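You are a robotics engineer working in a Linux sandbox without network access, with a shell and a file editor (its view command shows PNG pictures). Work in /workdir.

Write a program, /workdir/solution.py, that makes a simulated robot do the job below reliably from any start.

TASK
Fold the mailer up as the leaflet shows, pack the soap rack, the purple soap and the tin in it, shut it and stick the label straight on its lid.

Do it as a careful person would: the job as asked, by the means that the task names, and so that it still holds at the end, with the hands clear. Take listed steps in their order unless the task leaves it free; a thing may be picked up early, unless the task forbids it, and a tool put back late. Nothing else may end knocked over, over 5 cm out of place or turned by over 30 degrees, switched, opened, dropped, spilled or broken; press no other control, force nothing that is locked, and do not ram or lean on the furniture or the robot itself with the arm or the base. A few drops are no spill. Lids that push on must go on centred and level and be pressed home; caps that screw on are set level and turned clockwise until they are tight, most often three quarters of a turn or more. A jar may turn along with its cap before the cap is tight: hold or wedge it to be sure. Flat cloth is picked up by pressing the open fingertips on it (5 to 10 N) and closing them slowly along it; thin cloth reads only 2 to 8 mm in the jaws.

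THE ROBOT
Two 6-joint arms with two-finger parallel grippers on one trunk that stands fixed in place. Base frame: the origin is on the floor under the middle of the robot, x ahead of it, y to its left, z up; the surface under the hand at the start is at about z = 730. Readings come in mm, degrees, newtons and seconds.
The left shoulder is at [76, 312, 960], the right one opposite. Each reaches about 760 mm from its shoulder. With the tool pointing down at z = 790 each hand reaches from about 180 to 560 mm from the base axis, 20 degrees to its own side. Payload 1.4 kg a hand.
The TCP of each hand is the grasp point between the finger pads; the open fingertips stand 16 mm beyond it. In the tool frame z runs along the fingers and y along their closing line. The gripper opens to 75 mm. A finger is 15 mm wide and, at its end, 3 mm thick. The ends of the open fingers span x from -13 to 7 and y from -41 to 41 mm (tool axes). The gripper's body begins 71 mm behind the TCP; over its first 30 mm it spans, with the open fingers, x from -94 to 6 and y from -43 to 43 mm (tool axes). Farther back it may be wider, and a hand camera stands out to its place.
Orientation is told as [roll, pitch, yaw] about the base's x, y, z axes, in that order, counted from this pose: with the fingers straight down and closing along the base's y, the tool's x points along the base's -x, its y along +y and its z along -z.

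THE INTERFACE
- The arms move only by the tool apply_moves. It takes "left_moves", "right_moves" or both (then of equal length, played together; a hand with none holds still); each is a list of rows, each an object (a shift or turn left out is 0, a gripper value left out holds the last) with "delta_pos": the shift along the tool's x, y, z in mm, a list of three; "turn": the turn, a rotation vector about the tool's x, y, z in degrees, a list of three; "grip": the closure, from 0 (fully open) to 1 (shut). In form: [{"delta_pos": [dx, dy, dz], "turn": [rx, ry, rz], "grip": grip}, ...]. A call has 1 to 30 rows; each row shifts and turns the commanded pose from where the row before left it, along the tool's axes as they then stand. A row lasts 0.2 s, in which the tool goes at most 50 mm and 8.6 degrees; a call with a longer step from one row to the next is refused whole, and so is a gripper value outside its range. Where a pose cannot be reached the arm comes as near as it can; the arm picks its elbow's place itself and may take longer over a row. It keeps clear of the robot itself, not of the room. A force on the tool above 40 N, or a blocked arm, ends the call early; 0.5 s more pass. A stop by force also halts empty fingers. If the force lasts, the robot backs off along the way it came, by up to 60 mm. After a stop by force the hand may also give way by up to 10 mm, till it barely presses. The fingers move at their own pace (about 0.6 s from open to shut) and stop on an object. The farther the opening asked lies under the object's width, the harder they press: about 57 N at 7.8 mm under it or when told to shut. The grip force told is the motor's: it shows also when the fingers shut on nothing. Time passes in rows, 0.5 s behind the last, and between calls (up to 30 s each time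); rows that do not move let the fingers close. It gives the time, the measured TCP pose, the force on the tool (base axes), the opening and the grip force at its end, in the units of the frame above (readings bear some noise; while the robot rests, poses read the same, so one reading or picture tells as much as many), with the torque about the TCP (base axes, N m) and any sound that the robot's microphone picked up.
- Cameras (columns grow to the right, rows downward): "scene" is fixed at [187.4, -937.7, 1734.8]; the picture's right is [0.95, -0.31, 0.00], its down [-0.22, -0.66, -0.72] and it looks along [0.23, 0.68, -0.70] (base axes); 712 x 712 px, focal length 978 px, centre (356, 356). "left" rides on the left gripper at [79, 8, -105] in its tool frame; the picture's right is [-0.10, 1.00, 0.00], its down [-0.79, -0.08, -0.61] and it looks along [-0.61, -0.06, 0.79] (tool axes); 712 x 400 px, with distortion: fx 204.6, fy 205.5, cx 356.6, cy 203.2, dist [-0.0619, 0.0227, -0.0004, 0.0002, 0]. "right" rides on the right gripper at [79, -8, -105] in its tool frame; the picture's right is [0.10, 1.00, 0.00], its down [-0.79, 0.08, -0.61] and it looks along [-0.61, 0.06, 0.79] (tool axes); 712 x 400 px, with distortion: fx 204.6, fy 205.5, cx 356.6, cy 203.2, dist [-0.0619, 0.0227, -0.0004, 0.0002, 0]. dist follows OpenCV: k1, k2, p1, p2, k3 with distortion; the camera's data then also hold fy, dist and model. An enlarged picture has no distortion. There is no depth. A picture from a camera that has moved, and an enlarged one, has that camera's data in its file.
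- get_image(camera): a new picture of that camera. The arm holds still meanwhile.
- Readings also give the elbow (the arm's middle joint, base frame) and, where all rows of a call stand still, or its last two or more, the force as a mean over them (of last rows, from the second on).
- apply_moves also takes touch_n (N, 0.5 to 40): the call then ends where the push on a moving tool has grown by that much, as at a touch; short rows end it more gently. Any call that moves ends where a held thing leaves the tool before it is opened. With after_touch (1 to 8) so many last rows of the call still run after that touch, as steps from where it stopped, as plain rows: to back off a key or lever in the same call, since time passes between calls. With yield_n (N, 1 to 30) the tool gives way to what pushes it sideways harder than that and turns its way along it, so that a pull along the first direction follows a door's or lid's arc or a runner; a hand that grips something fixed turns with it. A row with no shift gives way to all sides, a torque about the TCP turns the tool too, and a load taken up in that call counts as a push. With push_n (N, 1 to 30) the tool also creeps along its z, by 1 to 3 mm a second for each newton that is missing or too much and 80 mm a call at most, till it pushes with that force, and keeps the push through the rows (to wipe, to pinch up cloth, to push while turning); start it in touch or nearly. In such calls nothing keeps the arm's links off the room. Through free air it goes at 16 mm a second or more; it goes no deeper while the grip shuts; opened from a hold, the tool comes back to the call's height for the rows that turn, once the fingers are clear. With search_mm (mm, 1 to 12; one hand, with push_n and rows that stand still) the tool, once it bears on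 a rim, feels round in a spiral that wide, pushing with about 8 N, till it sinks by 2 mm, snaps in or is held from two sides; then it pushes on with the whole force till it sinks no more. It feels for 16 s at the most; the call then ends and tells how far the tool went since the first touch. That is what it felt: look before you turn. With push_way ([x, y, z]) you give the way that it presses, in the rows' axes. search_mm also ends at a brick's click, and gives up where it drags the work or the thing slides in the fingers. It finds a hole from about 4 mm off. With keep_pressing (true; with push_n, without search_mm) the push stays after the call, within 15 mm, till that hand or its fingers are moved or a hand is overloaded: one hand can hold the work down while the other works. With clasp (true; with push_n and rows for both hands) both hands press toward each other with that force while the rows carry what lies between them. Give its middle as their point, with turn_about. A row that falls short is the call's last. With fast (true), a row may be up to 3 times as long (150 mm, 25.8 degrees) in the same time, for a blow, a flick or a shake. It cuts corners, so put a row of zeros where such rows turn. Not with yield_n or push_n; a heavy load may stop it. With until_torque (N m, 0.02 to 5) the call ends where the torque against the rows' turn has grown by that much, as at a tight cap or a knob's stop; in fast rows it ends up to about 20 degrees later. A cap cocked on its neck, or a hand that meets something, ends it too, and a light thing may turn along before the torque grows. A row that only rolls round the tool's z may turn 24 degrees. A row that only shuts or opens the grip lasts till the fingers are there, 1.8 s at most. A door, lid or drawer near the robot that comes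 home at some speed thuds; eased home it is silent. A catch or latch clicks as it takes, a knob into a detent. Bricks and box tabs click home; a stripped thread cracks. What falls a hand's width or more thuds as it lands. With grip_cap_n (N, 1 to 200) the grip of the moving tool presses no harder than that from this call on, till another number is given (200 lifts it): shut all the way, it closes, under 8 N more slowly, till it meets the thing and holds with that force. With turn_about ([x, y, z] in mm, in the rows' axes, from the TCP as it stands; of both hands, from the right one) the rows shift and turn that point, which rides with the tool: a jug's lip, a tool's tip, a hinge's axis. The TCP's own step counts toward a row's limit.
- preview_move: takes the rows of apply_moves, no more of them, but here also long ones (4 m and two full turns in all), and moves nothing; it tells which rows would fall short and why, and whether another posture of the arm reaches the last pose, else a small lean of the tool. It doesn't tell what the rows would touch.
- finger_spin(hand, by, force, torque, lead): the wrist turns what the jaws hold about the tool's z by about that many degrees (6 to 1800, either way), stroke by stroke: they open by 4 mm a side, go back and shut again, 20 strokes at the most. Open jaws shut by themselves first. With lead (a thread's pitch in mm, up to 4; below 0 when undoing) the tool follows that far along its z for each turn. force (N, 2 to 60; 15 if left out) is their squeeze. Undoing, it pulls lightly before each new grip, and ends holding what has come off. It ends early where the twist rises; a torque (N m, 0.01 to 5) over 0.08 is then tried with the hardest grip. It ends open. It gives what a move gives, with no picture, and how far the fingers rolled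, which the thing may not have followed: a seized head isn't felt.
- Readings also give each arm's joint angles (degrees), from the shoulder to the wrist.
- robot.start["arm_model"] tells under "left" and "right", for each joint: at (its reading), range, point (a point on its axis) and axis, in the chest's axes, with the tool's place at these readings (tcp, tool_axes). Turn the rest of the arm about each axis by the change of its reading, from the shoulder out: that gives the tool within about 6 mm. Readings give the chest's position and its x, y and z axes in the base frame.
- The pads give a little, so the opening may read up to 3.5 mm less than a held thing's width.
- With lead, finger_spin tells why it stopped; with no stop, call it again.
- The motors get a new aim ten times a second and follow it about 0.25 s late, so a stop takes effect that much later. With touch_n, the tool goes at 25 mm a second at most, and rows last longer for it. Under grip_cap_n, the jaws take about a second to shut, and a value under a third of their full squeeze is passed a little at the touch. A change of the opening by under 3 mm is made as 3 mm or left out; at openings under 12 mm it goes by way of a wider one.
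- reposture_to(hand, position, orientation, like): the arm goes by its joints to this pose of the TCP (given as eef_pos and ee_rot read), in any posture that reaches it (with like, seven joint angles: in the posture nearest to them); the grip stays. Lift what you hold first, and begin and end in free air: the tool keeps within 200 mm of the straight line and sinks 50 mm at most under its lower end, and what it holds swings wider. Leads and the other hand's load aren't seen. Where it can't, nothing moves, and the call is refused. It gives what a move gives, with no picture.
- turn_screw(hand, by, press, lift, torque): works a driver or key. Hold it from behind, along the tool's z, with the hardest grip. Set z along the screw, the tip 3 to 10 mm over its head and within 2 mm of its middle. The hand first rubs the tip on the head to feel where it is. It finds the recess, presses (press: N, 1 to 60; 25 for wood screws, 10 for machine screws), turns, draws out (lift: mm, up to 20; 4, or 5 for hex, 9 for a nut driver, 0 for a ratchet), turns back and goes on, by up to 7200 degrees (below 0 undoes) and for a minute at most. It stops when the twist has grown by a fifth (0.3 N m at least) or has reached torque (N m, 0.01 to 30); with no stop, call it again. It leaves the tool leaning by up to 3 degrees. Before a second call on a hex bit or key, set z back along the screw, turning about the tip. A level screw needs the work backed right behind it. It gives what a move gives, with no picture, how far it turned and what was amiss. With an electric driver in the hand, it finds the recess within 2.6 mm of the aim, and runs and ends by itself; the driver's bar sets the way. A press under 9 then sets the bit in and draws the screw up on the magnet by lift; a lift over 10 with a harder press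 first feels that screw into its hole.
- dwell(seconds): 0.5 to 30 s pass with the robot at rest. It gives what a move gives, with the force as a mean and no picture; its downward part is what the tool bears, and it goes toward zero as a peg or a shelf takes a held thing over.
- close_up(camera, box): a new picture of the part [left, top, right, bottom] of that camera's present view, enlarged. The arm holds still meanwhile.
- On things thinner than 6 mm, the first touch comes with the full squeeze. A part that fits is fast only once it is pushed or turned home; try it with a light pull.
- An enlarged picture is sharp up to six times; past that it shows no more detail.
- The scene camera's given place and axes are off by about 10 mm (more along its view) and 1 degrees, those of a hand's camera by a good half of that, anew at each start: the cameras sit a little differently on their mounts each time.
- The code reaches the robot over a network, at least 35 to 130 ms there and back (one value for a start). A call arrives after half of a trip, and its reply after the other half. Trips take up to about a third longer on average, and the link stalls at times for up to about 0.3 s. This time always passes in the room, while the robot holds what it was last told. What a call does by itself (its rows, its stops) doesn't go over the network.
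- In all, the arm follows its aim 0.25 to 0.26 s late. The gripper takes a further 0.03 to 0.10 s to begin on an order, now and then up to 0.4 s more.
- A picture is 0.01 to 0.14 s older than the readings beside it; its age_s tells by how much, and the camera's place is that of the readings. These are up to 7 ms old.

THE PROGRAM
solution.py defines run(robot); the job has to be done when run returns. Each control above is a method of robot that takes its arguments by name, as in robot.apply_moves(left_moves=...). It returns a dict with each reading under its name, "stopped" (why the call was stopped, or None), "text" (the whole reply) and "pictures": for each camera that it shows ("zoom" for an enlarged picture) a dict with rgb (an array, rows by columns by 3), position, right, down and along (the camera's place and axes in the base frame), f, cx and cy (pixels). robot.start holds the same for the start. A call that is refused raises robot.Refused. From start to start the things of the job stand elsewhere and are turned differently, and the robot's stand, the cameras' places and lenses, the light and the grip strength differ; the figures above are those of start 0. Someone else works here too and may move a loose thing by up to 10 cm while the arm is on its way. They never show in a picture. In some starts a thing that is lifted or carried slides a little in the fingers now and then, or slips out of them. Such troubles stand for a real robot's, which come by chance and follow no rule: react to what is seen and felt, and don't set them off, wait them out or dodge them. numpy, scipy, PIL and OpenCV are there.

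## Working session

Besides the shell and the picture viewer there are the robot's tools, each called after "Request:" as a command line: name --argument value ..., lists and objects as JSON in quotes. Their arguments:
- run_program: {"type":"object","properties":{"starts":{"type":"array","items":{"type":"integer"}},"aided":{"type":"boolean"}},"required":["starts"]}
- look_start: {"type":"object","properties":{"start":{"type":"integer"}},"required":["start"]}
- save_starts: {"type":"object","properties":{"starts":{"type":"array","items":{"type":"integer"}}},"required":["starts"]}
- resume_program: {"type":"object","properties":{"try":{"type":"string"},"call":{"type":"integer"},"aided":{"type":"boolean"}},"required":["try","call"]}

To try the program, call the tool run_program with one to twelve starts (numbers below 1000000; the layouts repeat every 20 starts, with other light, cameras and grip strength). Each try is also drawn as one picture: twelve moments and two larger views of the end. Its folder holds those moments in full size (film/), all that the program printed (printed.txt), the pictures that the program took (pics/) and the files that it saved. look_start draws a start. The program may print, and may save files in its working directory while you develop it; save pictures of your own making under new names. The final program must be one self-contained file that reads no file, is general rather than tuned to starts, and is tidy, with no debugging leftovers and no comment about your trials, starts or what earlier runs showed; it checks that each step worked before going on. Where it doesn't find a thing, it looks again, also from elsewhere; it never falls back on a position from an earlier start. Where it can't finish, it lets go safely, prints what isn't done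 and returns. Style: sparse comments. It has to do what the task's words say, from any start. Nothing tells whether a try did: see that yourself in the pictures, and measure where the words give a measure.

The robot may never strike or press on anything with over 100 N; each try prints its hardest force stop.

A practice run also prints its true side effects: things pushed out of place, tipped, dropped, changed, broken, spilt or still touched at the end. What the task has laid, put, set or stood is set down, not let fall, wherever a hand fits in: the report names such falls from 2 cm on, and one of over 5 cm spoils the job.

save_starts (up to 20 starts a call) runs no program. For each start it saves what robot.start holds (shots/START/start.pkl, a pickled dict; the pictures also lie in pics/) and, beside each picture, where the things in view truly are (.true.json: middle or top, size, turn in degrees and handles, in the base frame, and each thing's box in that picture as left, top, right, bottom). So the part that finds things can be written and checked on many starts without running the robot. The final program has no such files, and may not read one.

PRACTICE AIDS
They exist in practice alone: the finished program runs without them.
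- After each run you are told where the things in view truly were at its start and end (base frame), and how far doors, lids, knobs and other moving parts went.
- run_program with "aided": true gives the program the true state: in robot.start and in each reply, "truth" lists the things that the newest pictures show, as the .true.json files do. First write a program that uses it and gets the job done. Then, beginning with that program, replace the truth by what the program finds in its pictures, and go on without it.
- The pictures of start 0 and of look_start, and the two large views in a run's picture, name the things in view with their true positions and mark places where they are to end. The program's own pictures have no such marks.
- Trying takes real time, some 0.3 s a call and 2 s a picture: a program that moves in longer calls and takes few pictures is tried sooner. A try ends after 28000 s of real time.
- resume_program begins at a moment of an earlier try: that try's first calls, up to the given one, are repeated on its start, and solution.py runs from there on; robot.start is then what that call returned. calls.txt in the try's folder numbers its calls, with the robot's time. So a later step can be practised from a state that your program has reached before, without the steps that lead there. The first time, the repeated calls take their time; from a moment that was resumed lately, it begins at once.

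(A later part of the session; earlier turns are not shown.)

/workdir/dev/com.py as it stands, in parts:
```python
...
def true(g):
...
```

```bash
cd /workdir && cat runs/063_start1/printed.txt; cat runs/061_start1/printed.txt; head -5 runs/063_start1/calls.txt; tail -4 runs/063_start1/calls.txt; cat runs/058_start1/printed.txt; python3 - <<'E'
import json,numpy as np
for s in range(20):
    T={}
    for c in ['scene','right','left']:
        for t in json.load(open(f'shots/{s}/pics/000_{c}.true.json'))['things']: T[t['name']]=t
    if s==0: print({k:v.get('size') for k,v in T.items() if 'mailer ' not in k})
    print(s,*['%s %s %s'%(k[:6],[round(x) for x in T[k]['centre'][:2]],T[k].get('yaw')) for k in ('mailer','order board','soap rack','purple soap','tin','label') if k in T])
E
```

```text
no resync left
no resync right
(-10, 130) [  5. -33. 108.] [-104.0, 43, [811.0, 865.0]] tip [-13. -29. 130.] w 0.3 F [ -6. -10.  -2.] [381.0, 44.0, 731.0]
(-10, 118) [ 10. -24. 100.] [-105.0, 41, [805.0, 855.0]] tip [ -9. -21. 121.] w 0.3 F [-6. -8.  1.] [381.0, 44.0, 731.0]
(-15, 108) [ 13. -20.  92.] [-105.0, 32, [801.0, 843.0]] tip [-12. -17. 109.] w 0.3 F [ 2. -0.  1.] [381.0, 44.0, 731.0]
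(-20, 98) [  9. -25.  87.] [-105.0, 17, [802.0, 832.0]] tip [-19. -21.  99.] w 0.3 F [-1. -9.  1.] [380.0, 44.0, 731.0]
(-24, 88) [  5. -25.  82.] [-105.0, 4, [802.0, 822.0]] tip [-24. -21.  88.] w 0.3 F [ 0. -6.  3.] [378.0, 43.0, 731.0]
pressed [  4. -26.  80.] [-105.0, 1, [802.0, 819.0]] tip [-25. -22.  86.] w 0.3 F [-0. -6.  2.] [377.0, 43.0, 731.0]
wiped [  3. -26.  79.] [-105.0, 1, [801.0, 817.0]] tip [-26. -22.  84.] w 0.3 F [ 0. -5.  2.] [376.0, 43.0, 731.0]
open [  3. -27.  84.] [-106.0, 1, [801.0, 826.0]] tip [-21. -23.  99.] w 11.3 F [ 2.  9. -2.] [369.0, 44.0, 731.0]
(-30, 86) [ -1. -27.  82.] [-106.0, 1, [801.0, 822.0]] tip [-29. -28.  94.] w 11.3 F [-1. -5.  1.] [369.0, 44.0, 731.0]
(-38, 84) [ -4. -27.  79.] [-106.0, 1, [801.0, 817.0]] tip [-36. -27.  94.] w 11.3 F [ 0. -7.  1.] [369.0, 44.0, 731.0]
(-50, 84) [ -6. -26.  72.] [-106.0, 1, [801.0, 803.0]] tip [-48. -27.  95.] w 11.3 F [-1. -9.  1.] [369.0, 44.0, 731.0]
(-65, 95) [ -6. -26.  72.] [-106.0, 1, [801.0, 803.0]] tip [-63. -26. 108.] w 11.3 F [ 1.  0. -2.] [369.0, 44.0, 731.0]
wiped [-30. -25.  71.] [-108.0, 3, [799.0, 803.0]] tip [ -43. -122.  152.] w 75.1 F [-0.  6. -1.] [348.0, 51.0, 731.0]
end [-33. -27.  71.] [-108.0, 2, [799.0, 803.0]] tip [ -43. -123.  152.] w 75.1 F [ 0.  5. -1.] [344.0, 51.0, 731.0]
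at [[453.0, -390.0, 806.0], [60.0, 75.0, 0.0], -90.0, 0, [805.0, 806.0]] tip [ 428. -390.  807.] w 31.9 F [-3.  0.  2.]
shut [[459.0, -390.0, 812.0], [60.0, 75.0, 0.0], -90.0, 0, [805.0, 820.0]] tip [ 432. -391.  815.] w 0.3 F [1. 0. 4.]
(-26, 8) [[458.0, -390.0, 813.0], [60.0, 75.0, 0.0], -90.0, 0, [805.0, 821.0]] tip [ 431. -391.  816.] w 0.3 F [-1. -0. -5.]
(-23, 18) [[460.0, -390.0, 818.0], [60.0, 75.0, 0.0], -90.0, 19, [805.0, 831.0]] tip [ 434. -391.  826.] w 0.3 F [ 0. -0. -6.]
(-18, 30) [[462.0, -390.0, 824.0], [60.0, 75.0, 0.0], -90.0, 28, [805.0, 842.0]] tip [ 438. -391.  837.] w 0.3 F [-0. -0. -5.]
(-12, 45) [[464.0, -391.0, 833.0], [60.0, 75.0, 0.0], -90.0, 41, [808.0, 857.0]] tip [ 443. -391.  852.] w 0.3 F [-1. -0. -4.]
(-12, 70) [[464.0, -391.0, 858.0], [60.0, 75.0, 0.0], -90.0, 42, [833.0, 883.0]] tip [ 443. -390.  876.] w 0.3 F [-0. -1. -4.]
over [[369.0, 23.0, 843.0], [60.0, 75.0, 0.0], -104.0, 41, [818.0, 868.0]] tip [350.  31. 866.] w 0.3 F [ 2.  8. -1.]
1 5.0 s apply_moves
2 6.4 s apply_moves
3 7.2 s apply_moves
4 8.5 s apply_moves
5 13.4 s apply_moves
435 691.6 s apply_moves
436 694.7 s apply_moves
437 694.8 s get_image
438 694.9 s close_up
over L-37 TF82 W91,88 err [ 0.  0. -0.] w 71.3 box [ 0.  0. -0.] [0. 0. 0.] F [-9.  2. -2.]
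(-36.9, 92, 48, 20, 1, 1.5) L-34 TF97 W91,88 err [-1.  1. -4.] w 71.3 box [ 0.  0. -0.] [0. 0. 0.] F [ 8. -2. -1.]
(-24, 104, 48, 8, 1, 2.5) L-21 TF109 W91,88 err [ 0.  2. -5.] w 71.3 box [ 0.  0. -0.] [0. 0. 0.] F [-9.  2.  1.]
(-17, 120, 46, 0, 1, 4) L-17 TF130 W91,88 err [-2.  4. -9.] w 71.3 box [ 0.  0. -0.] [0. 0. 0.] F [-9.  2.  2.]
(-17, 120, 46, 0, 0, 4) L-21 TF129 W91,88 err [ 1.  2. -5.] w 46.7 box [ 0.  0. -0.] [0. 0. 0.] F [ 9. -2.  0.]
(0, 116, 46, 0, 0, 4) L-4 TF123 W91,88 err [ 1.  1. -2.] w 43.5 box [ 0.  0. -0.] [0. 0. 1.] F [ 8. -1.  0.]
(15, 116, 45, 0, 0, 4) L8 TF122 W91,88 err [3. 1. 2.] w 43.8 box [ 0.  0. -0.] [0. 0. 1.] F [ 8. -1.  1.]
(30, 118, 44, 5, 0, 4) L25 TF122 W91,88 err [-0.  2.  3.] w 43.8 box [-0.  1. -0.] [0. 0. 1.] F [ 7. -0.  2.]
(42, 124, 42, 12, 0, 4) L34 TF128 W91,88 err [-1.  1.  3.] w 43.8 box [-1.  1. -0.] [0. 0. 1.] F [5. 1. 2.]
(50, 127, 41, 18, 0, 4) L40 TF133 W91,88 err [-0.  1.  4.] w 40.9 box [-2.  0. -0.] [0. 0. 1.] F [4. 1. 3.]
(58, 127, 40, 22, 0, 4) L47 TF135 W91,88 err [1. 0. 4.] w 40.9 box [-2.  0. -0.] [0. 0. 1.] F [3. 1. 5.]
(8, 87, 18, 41, 6) L49 TF136 W91,88 err [6. 0. 5.] w 41.2 box [-1.  1. -0.] [0. 0. 0.] F [-6.  3.  8.]
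(6, 82, 13, 41, 6) L50 TF137 W91,88 err [10. -1.  8.] w 41.2 box [ 0.  0. -0.] [ 0.  0. -1.] F [-4.  3.  9.]
(3, 81, 8, 52, 6) L50 TF128 W91,88 err [14. -1.  6.] w 51.0 box [-1. -0. -0.] [ 0.  0. -1.] F [-1.  1.  8.]
(0, 80, 6, 66, 6) L54 TF114 W91,88 err [ 6. -2.  4.] w 64.7 box [-15.  -1.  -0.] [ 0.  0. -1.] F [ 6. -1.  4.]
(-2, 75, 6, 66, 8) L74 TF105 W91,89 err [ 3. -1.  1.] w 64.7 box [-15.  -1.  -0.] [ 0.  0. -1.] F [ 0.  2. 11.]
(-4, 70, 6, 66, 10) L77 TF103 W91,89 err [ 5. -1.  5.] w 64.7 box [-15.  -1.  -0.] [ 0.  0. -1.] F [ 1.  1. 17.]
(-4, 70, 6, 66, 16) L77 TF103 W91,89 err [ 1. -1.  2.] w 64.7 box [-15.  -1.  -0.] [ 0.  0. -1.] F [ 0.  0. 22.]
shut L61 TF109 W91,89 err [1. 0. 2.] w 67.3 box [-16.  -1.  -0.] [0. 0. 0.] F [ 0.  1. -5.]
(12, 3) L85 TF94 W91,89 err [-7.  2. -5.] w 0.0 box [ 0.  0. -0.] [0. 0. 0.] F [2. 1. 5.]
(4, 6) L92 TF88 W91,89 err [-8.  2. -7.] w 0.0 box [ 0.  0. -0.] [0. 0. 0.] F [-0.  0.  8.]
(0, 10) L92 TF88 W91,89 err [-8.  3. -3.] w 0.0 box [ 0.  0. -0.] [0. 0. 0.] F [ 0.  0. 15.]
(0, 18) L92 TF88 W91,89 err [-10.   3.  -5.] w 0.0 box [ 0.  0. -0.] [0. 0. 0.] F [ 0.  0. 20.]
pressed L91 TF89 W91,89 err [1. 1. 0.] w 0.0 box [ 0.  0. -0.] [0. 0. 0.] F [-1.  0. -4.]
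{'mailer': [166.0, 91.0, 3.0], 'soap rack': [76.0, 50.0, 16.0], 'purple soap': [68.0, 46.0, 17.0], 'tin': [50.0, 50.0, 17.0], 'label': [60.0, 75.0, 0.0]}
0 mailer [410, -74] -117.0 soap r [543, 239] -101.0 purple [374, 263] -94.0 tin [459, 251] -108.0 label [437, -395] -87.0
1 mailer [452, -55] -89.0 soap r [564, 272] -83.0 purple [397, 243] -76.0 tin [480, 258] -90.0 label [453, -390] -90.0
2 mailer [404, -31] -61.0 order  [446, 249] -102.0 soap r [529, 230] -105.0 purple [363, 267] -98.0 tin [446, 249] -112.0 label [453, -390] -90.0
3 mailer [409, -107] -120.0 soap r [528, 260] -92.0 purple [358, 258] -85.0 tin [443, 259] -99.0 label [436, -388] -94.0
4 mailer [380, -53] -72.0 order  [460, 260] -90.0 soap r [545, 260] -93.0 purple [375, 260] -86.0 tin [460, 260] -100.0 label [431, -389] -97.0
5 mailer [433, -77] -74.0 soap r [529, 256] -93.0 purple [359, 254] -86.0 tin [444, 255] -100.0 label [442, -396] -88.0
6 mailer [396, -96] -85.0 soap r [529, 255] -96.0 purple [360, 263] -89.0 tin [444, 259] -103.0 label [457, -390] -94.0
7 mailer [374, -87] -58.0 order  [454, 250] -94.0 soap r [539, 243] -97.0 purple [369, 256] -90.0 tin [454, 250] -104.0 label [451, -395] -88.0
8 mailer [418, -85] -84.0 order  [479, 259] -85.0 soap r [563, 266] -88.0 purple [394, 252] -81.0 tin [479, 259] -95.0 label [437, -385] -100.0
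9 mailer [428, -51] -129.0 order  [448, 259] -79.0 soap r [531, 275] -82.0 purple [364, 243] -75.0 tin [448, 259] -89.0 label [453, -390] -90.0
10 mailer [411, -102] -58.0 soap r [549, 253] -96.0 purple [379, 263] -89.0 tin [464, 258] -103.0 label [453, -390] -90.0
11 mailer [404, -81] -92.0 soap r [545, 254] -89.0 purple [375, 242] -82.0 tin [460, 248] -96.0 label [453, -390] -90.0
12 mailer [468, -43] -87.0 order  [456, 251] -91.0 soap r [541, 250] -94.0 purple [371, 252] -87.0 tin [456, 251] -101.0 label [453, -390] -90.0
13 mailer [464, -105] -81.0 soap r [554, 249] -98.0 purple [385, 265] -91.0 tin [470, 257] -105.0 label [433, -399] -82.0
14 mailer [430, -55] -83.0 order  [467, 249] -87.0 soap r [552, 253] -90.0 purple [382, 245] -83.0 tin [467, 249] -97.0 label [453, -390] -90.0
15 mailer [451, -86] -121.0 order  [465, 246] -94.0 soap r [550, 240] -97.0 purple [380, 253] -90.0 tin [465, 246] -104.0 label [453, -390] -90.0
16 mailer [390, -91] -113.0 order  [460, 259] -83.0 soap r [544, 270] -86.0 purple [376, 249] -79.0 tin [460, 259] -93.0 label [451, -392] -88.0
17 mailer [456, -86] -106.0 order  [453, 245] -90.0 soap r [538, 245] -93.0 purple [368, 245] -86.0 tin [453, 245] -100.0 label [453, -390] -90.0
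18 mailer [411, -66] -124.0 soap r [540, 249] -92.0 purple [370, 247] -85.0 tin [455, 248] -99.0 label [465, -386] -102.0
19 mailer [466, -96] -93.0 order  [460, 260] -90.0 soap r [545, 260] -93.0 purple [375, 260] -86.0 tin [460, 260] -100.0 label [463, -400] -77.0
```

```bash
cd /workdir && python3 - <<'E'
import cv2,glob,numpy as np
fs=['runs/038_start1/pics/%s.png'%k for k in ('012_left','020_left','026_right','027_left')]
ims=[cv2.resize(cv2.imread(f),(712,400)) for f in fs]
cv2.imwrite('v/m.png',np.vstack([np.hstack(ims[i:i+2]) for i in range(0,4,2)]))
E
cat dev/col.py; cat runs/038_start1/printed.txt | head -30
```

```text
FSEC0=[(15.5,-4,2.2),(5,-14.5,4.5),(-12,-31,8),(-22,-41,12),(-31,-50,15.5),(-44,-70,21.5),(-51,-95,25),(-66,-95,27)]
def finger_pts(w,step=4.):
    out=[]; S=np.array(FSEC0,float)[::-1]
    for z in np.r_[np.arange(15.5,-66,-step)]:
        x0=np.interp(z,S[:,0],S[:,1]); t=np.interp(z,S[:,0],S[:,2])
        for x in np.linspace(x0,7.5,max(2,int((7.5-x0)/step)+1)):
            for y in (0,t): out+=[(x,w/2+y,z),(x,-w/2-y,z)]
        for y in np.arange(step,t,step):
            for x in (x0,7.5): out+=[(x,w/2+y,z),(x,-w/2-y,z)]
    return np.array(out)
def spheres(h,q,w=0):
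    p,R,F=fk(h,q,True); o=[f[0] for f in F]; s=SIDE[h]; S=[]
    T=lambda *v:p+R@np.array(v,float)
    for t in np.linspace(0,1,8): S.append((o[1]+(o[2]-o[1])*t,0))
    f=(o[3]-o[2])/FORE; n=np.cross(f,F[2][1]); e1=rv(F[2][1]*KINK)@f; e2=np.cross(e1,F[2][1])
    for t in np.linspace(40,245,7): S.append((o[3]-e1*(245-t),1))
    S+=[(o[3]+F[3][1]*k*15,2) for k in (-1,1)]
    n=F[4][1]*s
    S+=[(o[4]+n*k,3) for k in (50,75)]+[((o[4]+o[3])/2+n*45,4)]
    S+=[(T(-44,0,z),5) for z in (-100,-125,-150,-175)]
    S+=[(T(x,y,-74),6) for x in (-82,-44,-5) for y in (-30,0,30)]
    S+=[(T(x,y*(w/2+12),-56),6) for x in (-82,-55,-30,-5) for y in (-1,1)]
    S+=[(T(x,y*(w/2+6),z),7) for x,z in((-40,-35),(-20,-35),(0,-35),(-22,-18),(0,-18)) for y in (-1,1)]
    S+=[(T(x,y*w/2,z),8) for x,z in((-10,-3),(2,-3),(1,10)) for y in (-1,1)]
    S+=[(T(87,8*s,-122),9)]+[(T(x,4*s,-123),10) for x in (5,25,45,65)]
    return np.array([x[0] for x in S]),np.array([x[1] for x in S])
RAD=np.array([35,33,33,33,25,30,14,10,6,15,6.])
def gap(ql,qr,wl=0,wr=0,rad=None):
    rad=RAD if rad is None else rad
    A,a=spheres('left',ql,wl); B,b=spheres('right',qr,wr)
    D=np.linalg.norm(A[:,None]-B[None],axis=2)-rad[a][:,None]-rad[b][None]; i,j=np.unravel_index(D.argmin(),D.shape)
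    return D[i,j],a[i],b[j]
13 drag  l err[6,0,2] F[5,-2,1] r err[7,1,2] F[6,0,1] [323.0, -74.0, 732.0] -1.0 0  
22 tipped  l err[-2,1,-3] F[-2,0,3] r err[0,0,1] F[-4,-2,4] [309.0, -72.0, 744.0] -1.0 18 FW-2 
left [159.9 107.2  -1.4] [-0.13 -0.99 -0.  ] 2.0
sag [ -2.  -0. -16.]
right [-100.3  -45.4   -1.7] [ 0.84  0.54 -0.02] 2.3
55 1  l err[2,2,0] F[-5,3,2] r err[0,-1,-3] F[1,-2,-2] [404.0, -85.0, 845.0] 23.0 11 LLW6 FW44 L23 BW14 RWT1 
62 3  l err[0,2,-5] F[4,3,-8] r err[-2,1,2] F[-2,-3,7] [335.0, -90.0, 827.0] 10.0 21 LLW3 FW139 RFE-7 ROW-2 BW50 L-6 RWT1 
    {'FW': 139.1, 'BW': 51.8, 'L': -8.0, 'LLW': 2.4}
78 6  l err[6,2,0] F[3,8,-3] r err[-4,-1,0] F[-4,-6,5] [339.0, -95.0, 845.0] 9.0 51 LLW9 FW50 RFE-1 LFE-1 L-10 LBE-6 LOW-2 
    {'FW': 50.7, 'BW': 51.8, 'L': -11.0, 'LLW': 8.6}
88 7  l err[-2,0,-2] F[-4,1,1] r err[1,1,1] F[0,0,-3] [370.0, -92.0, 840.0] 20.0 3 LLW-9 FW83 RFE-1 LBE-1 ROW-2 BW95 L-43 RBE-1 LOW-2 
right [-99.5 -47.   -0.2] [ 0.85  0.53 -0.  ] 2.3
98 down  l err[0,0,-2] F[4,0,-3] r err[-4,-2,0] F[-1,0,15] [395.0, -72.0, 732.0] 0.0 0 FW89 RFE-1 BW71 RBE-1 RWT1 LFE-1 L-27 RIW1 
118 LFE  l err[-1,0,0] F[-4,2,3] [396.0, -72.0, 732.0] 0.0 0 LFE27 FW89 RFE-1 LBE-1 BW71 RBE-1 RWT1 
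122 rest  [396.0, -72.0, 732.0] 0.0 0 FW89 RFE-1 LFE33 LBE-1 BW71 RBE-1 RWT1 
137 LBE  l err[0,0,0] F[5,-2,-3] [395.0, -72.0, 732.0] 0.0 0 LBE148 FW89 RFE-1 BW62 LFE33 LLW2 L-27 RBE-1 
140 rest  [395.0, -72.0, 732.0] 0.0 0 FW89 RFE-1 LBE86 LFE33 LLW2 BW64 RBE-1 
147 BW  l err[1,1,0] F[-4,3,3] [396.0, -72.0, 735.0] -1.0 5 LBE86 FW93 RFE-1 LLW-2 BW82 LFE33 ROW1 L-27 RBE-1 
152 rest  [396.0, -72.0, 732.0] -1.0 0 FW89 RFE-1 LLW2 BW78 RBE-1 LBE86 RWT1 
163 under  [402.0, -71.0, 732.0] 0.0 0 LIW14 FW88 RFE-1 LWT31 LOW6 BW75 RBE-1 LFE32 RWT1 LBE86 
175 over  l err[1,1,0] F[0,0,3] [401.0, -71.0, 732.0] 0.0 0 LBE86 FW88 LFE33 RFE-1 BW75 LLW2 LWT27 RBE-1 LIW-1 
177 deep  l err[0,2,-1] F[-5,7,1] [401.0, -71.0, 732.0] 0.0 0 LBE86 LFE33 FW88 RFE-1 BW75 LWT27 RBE-1 LLW2 LIW-1 
179 in  l err[-1,-2,-2] F[5,-6,-3] [401.0, -71.0, 732.0] 0.0 0 LFE33 LBE86 FW88 RFE-1 LWT27 BW75 LIW-1 RBE-1 LLW2 
13.0
182 push  l err[-14,13,-18] F[1,-2,12] [401.0, -71.0, 731.0] 0.0 0 LFE18 FW88 LBE86 RFE-1 LWT27 LIW-1 BW74 RBE-1 RWT1 
0.3
194 seated  [401.0, -71.0, 732.0] 0.0 0 FW88 RFE-1 LBE86 LLW2 LFE32 BW74 RBE-1 L-27 RWT1 
200 lock5  l err[-13,1,-6] F[10,0,-1] r err[6,-2,1] F[-6,-1,3] [402.0, -71.0, 736.0] 0.0 5 LBE86 FW94 RFE-1 LLW2 BW93 LOW1 LFE32 L-26 ROW1 RBE-1 LWT27 
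206 rest  [403.0, -72.0, 732.0] 0.0 0 FW88 RFE-1 LLW2 ROW1 BW78 RBE-1 LBE86 LIW-1 RWT1 LWT27 LFE32 
grab 0.0
```

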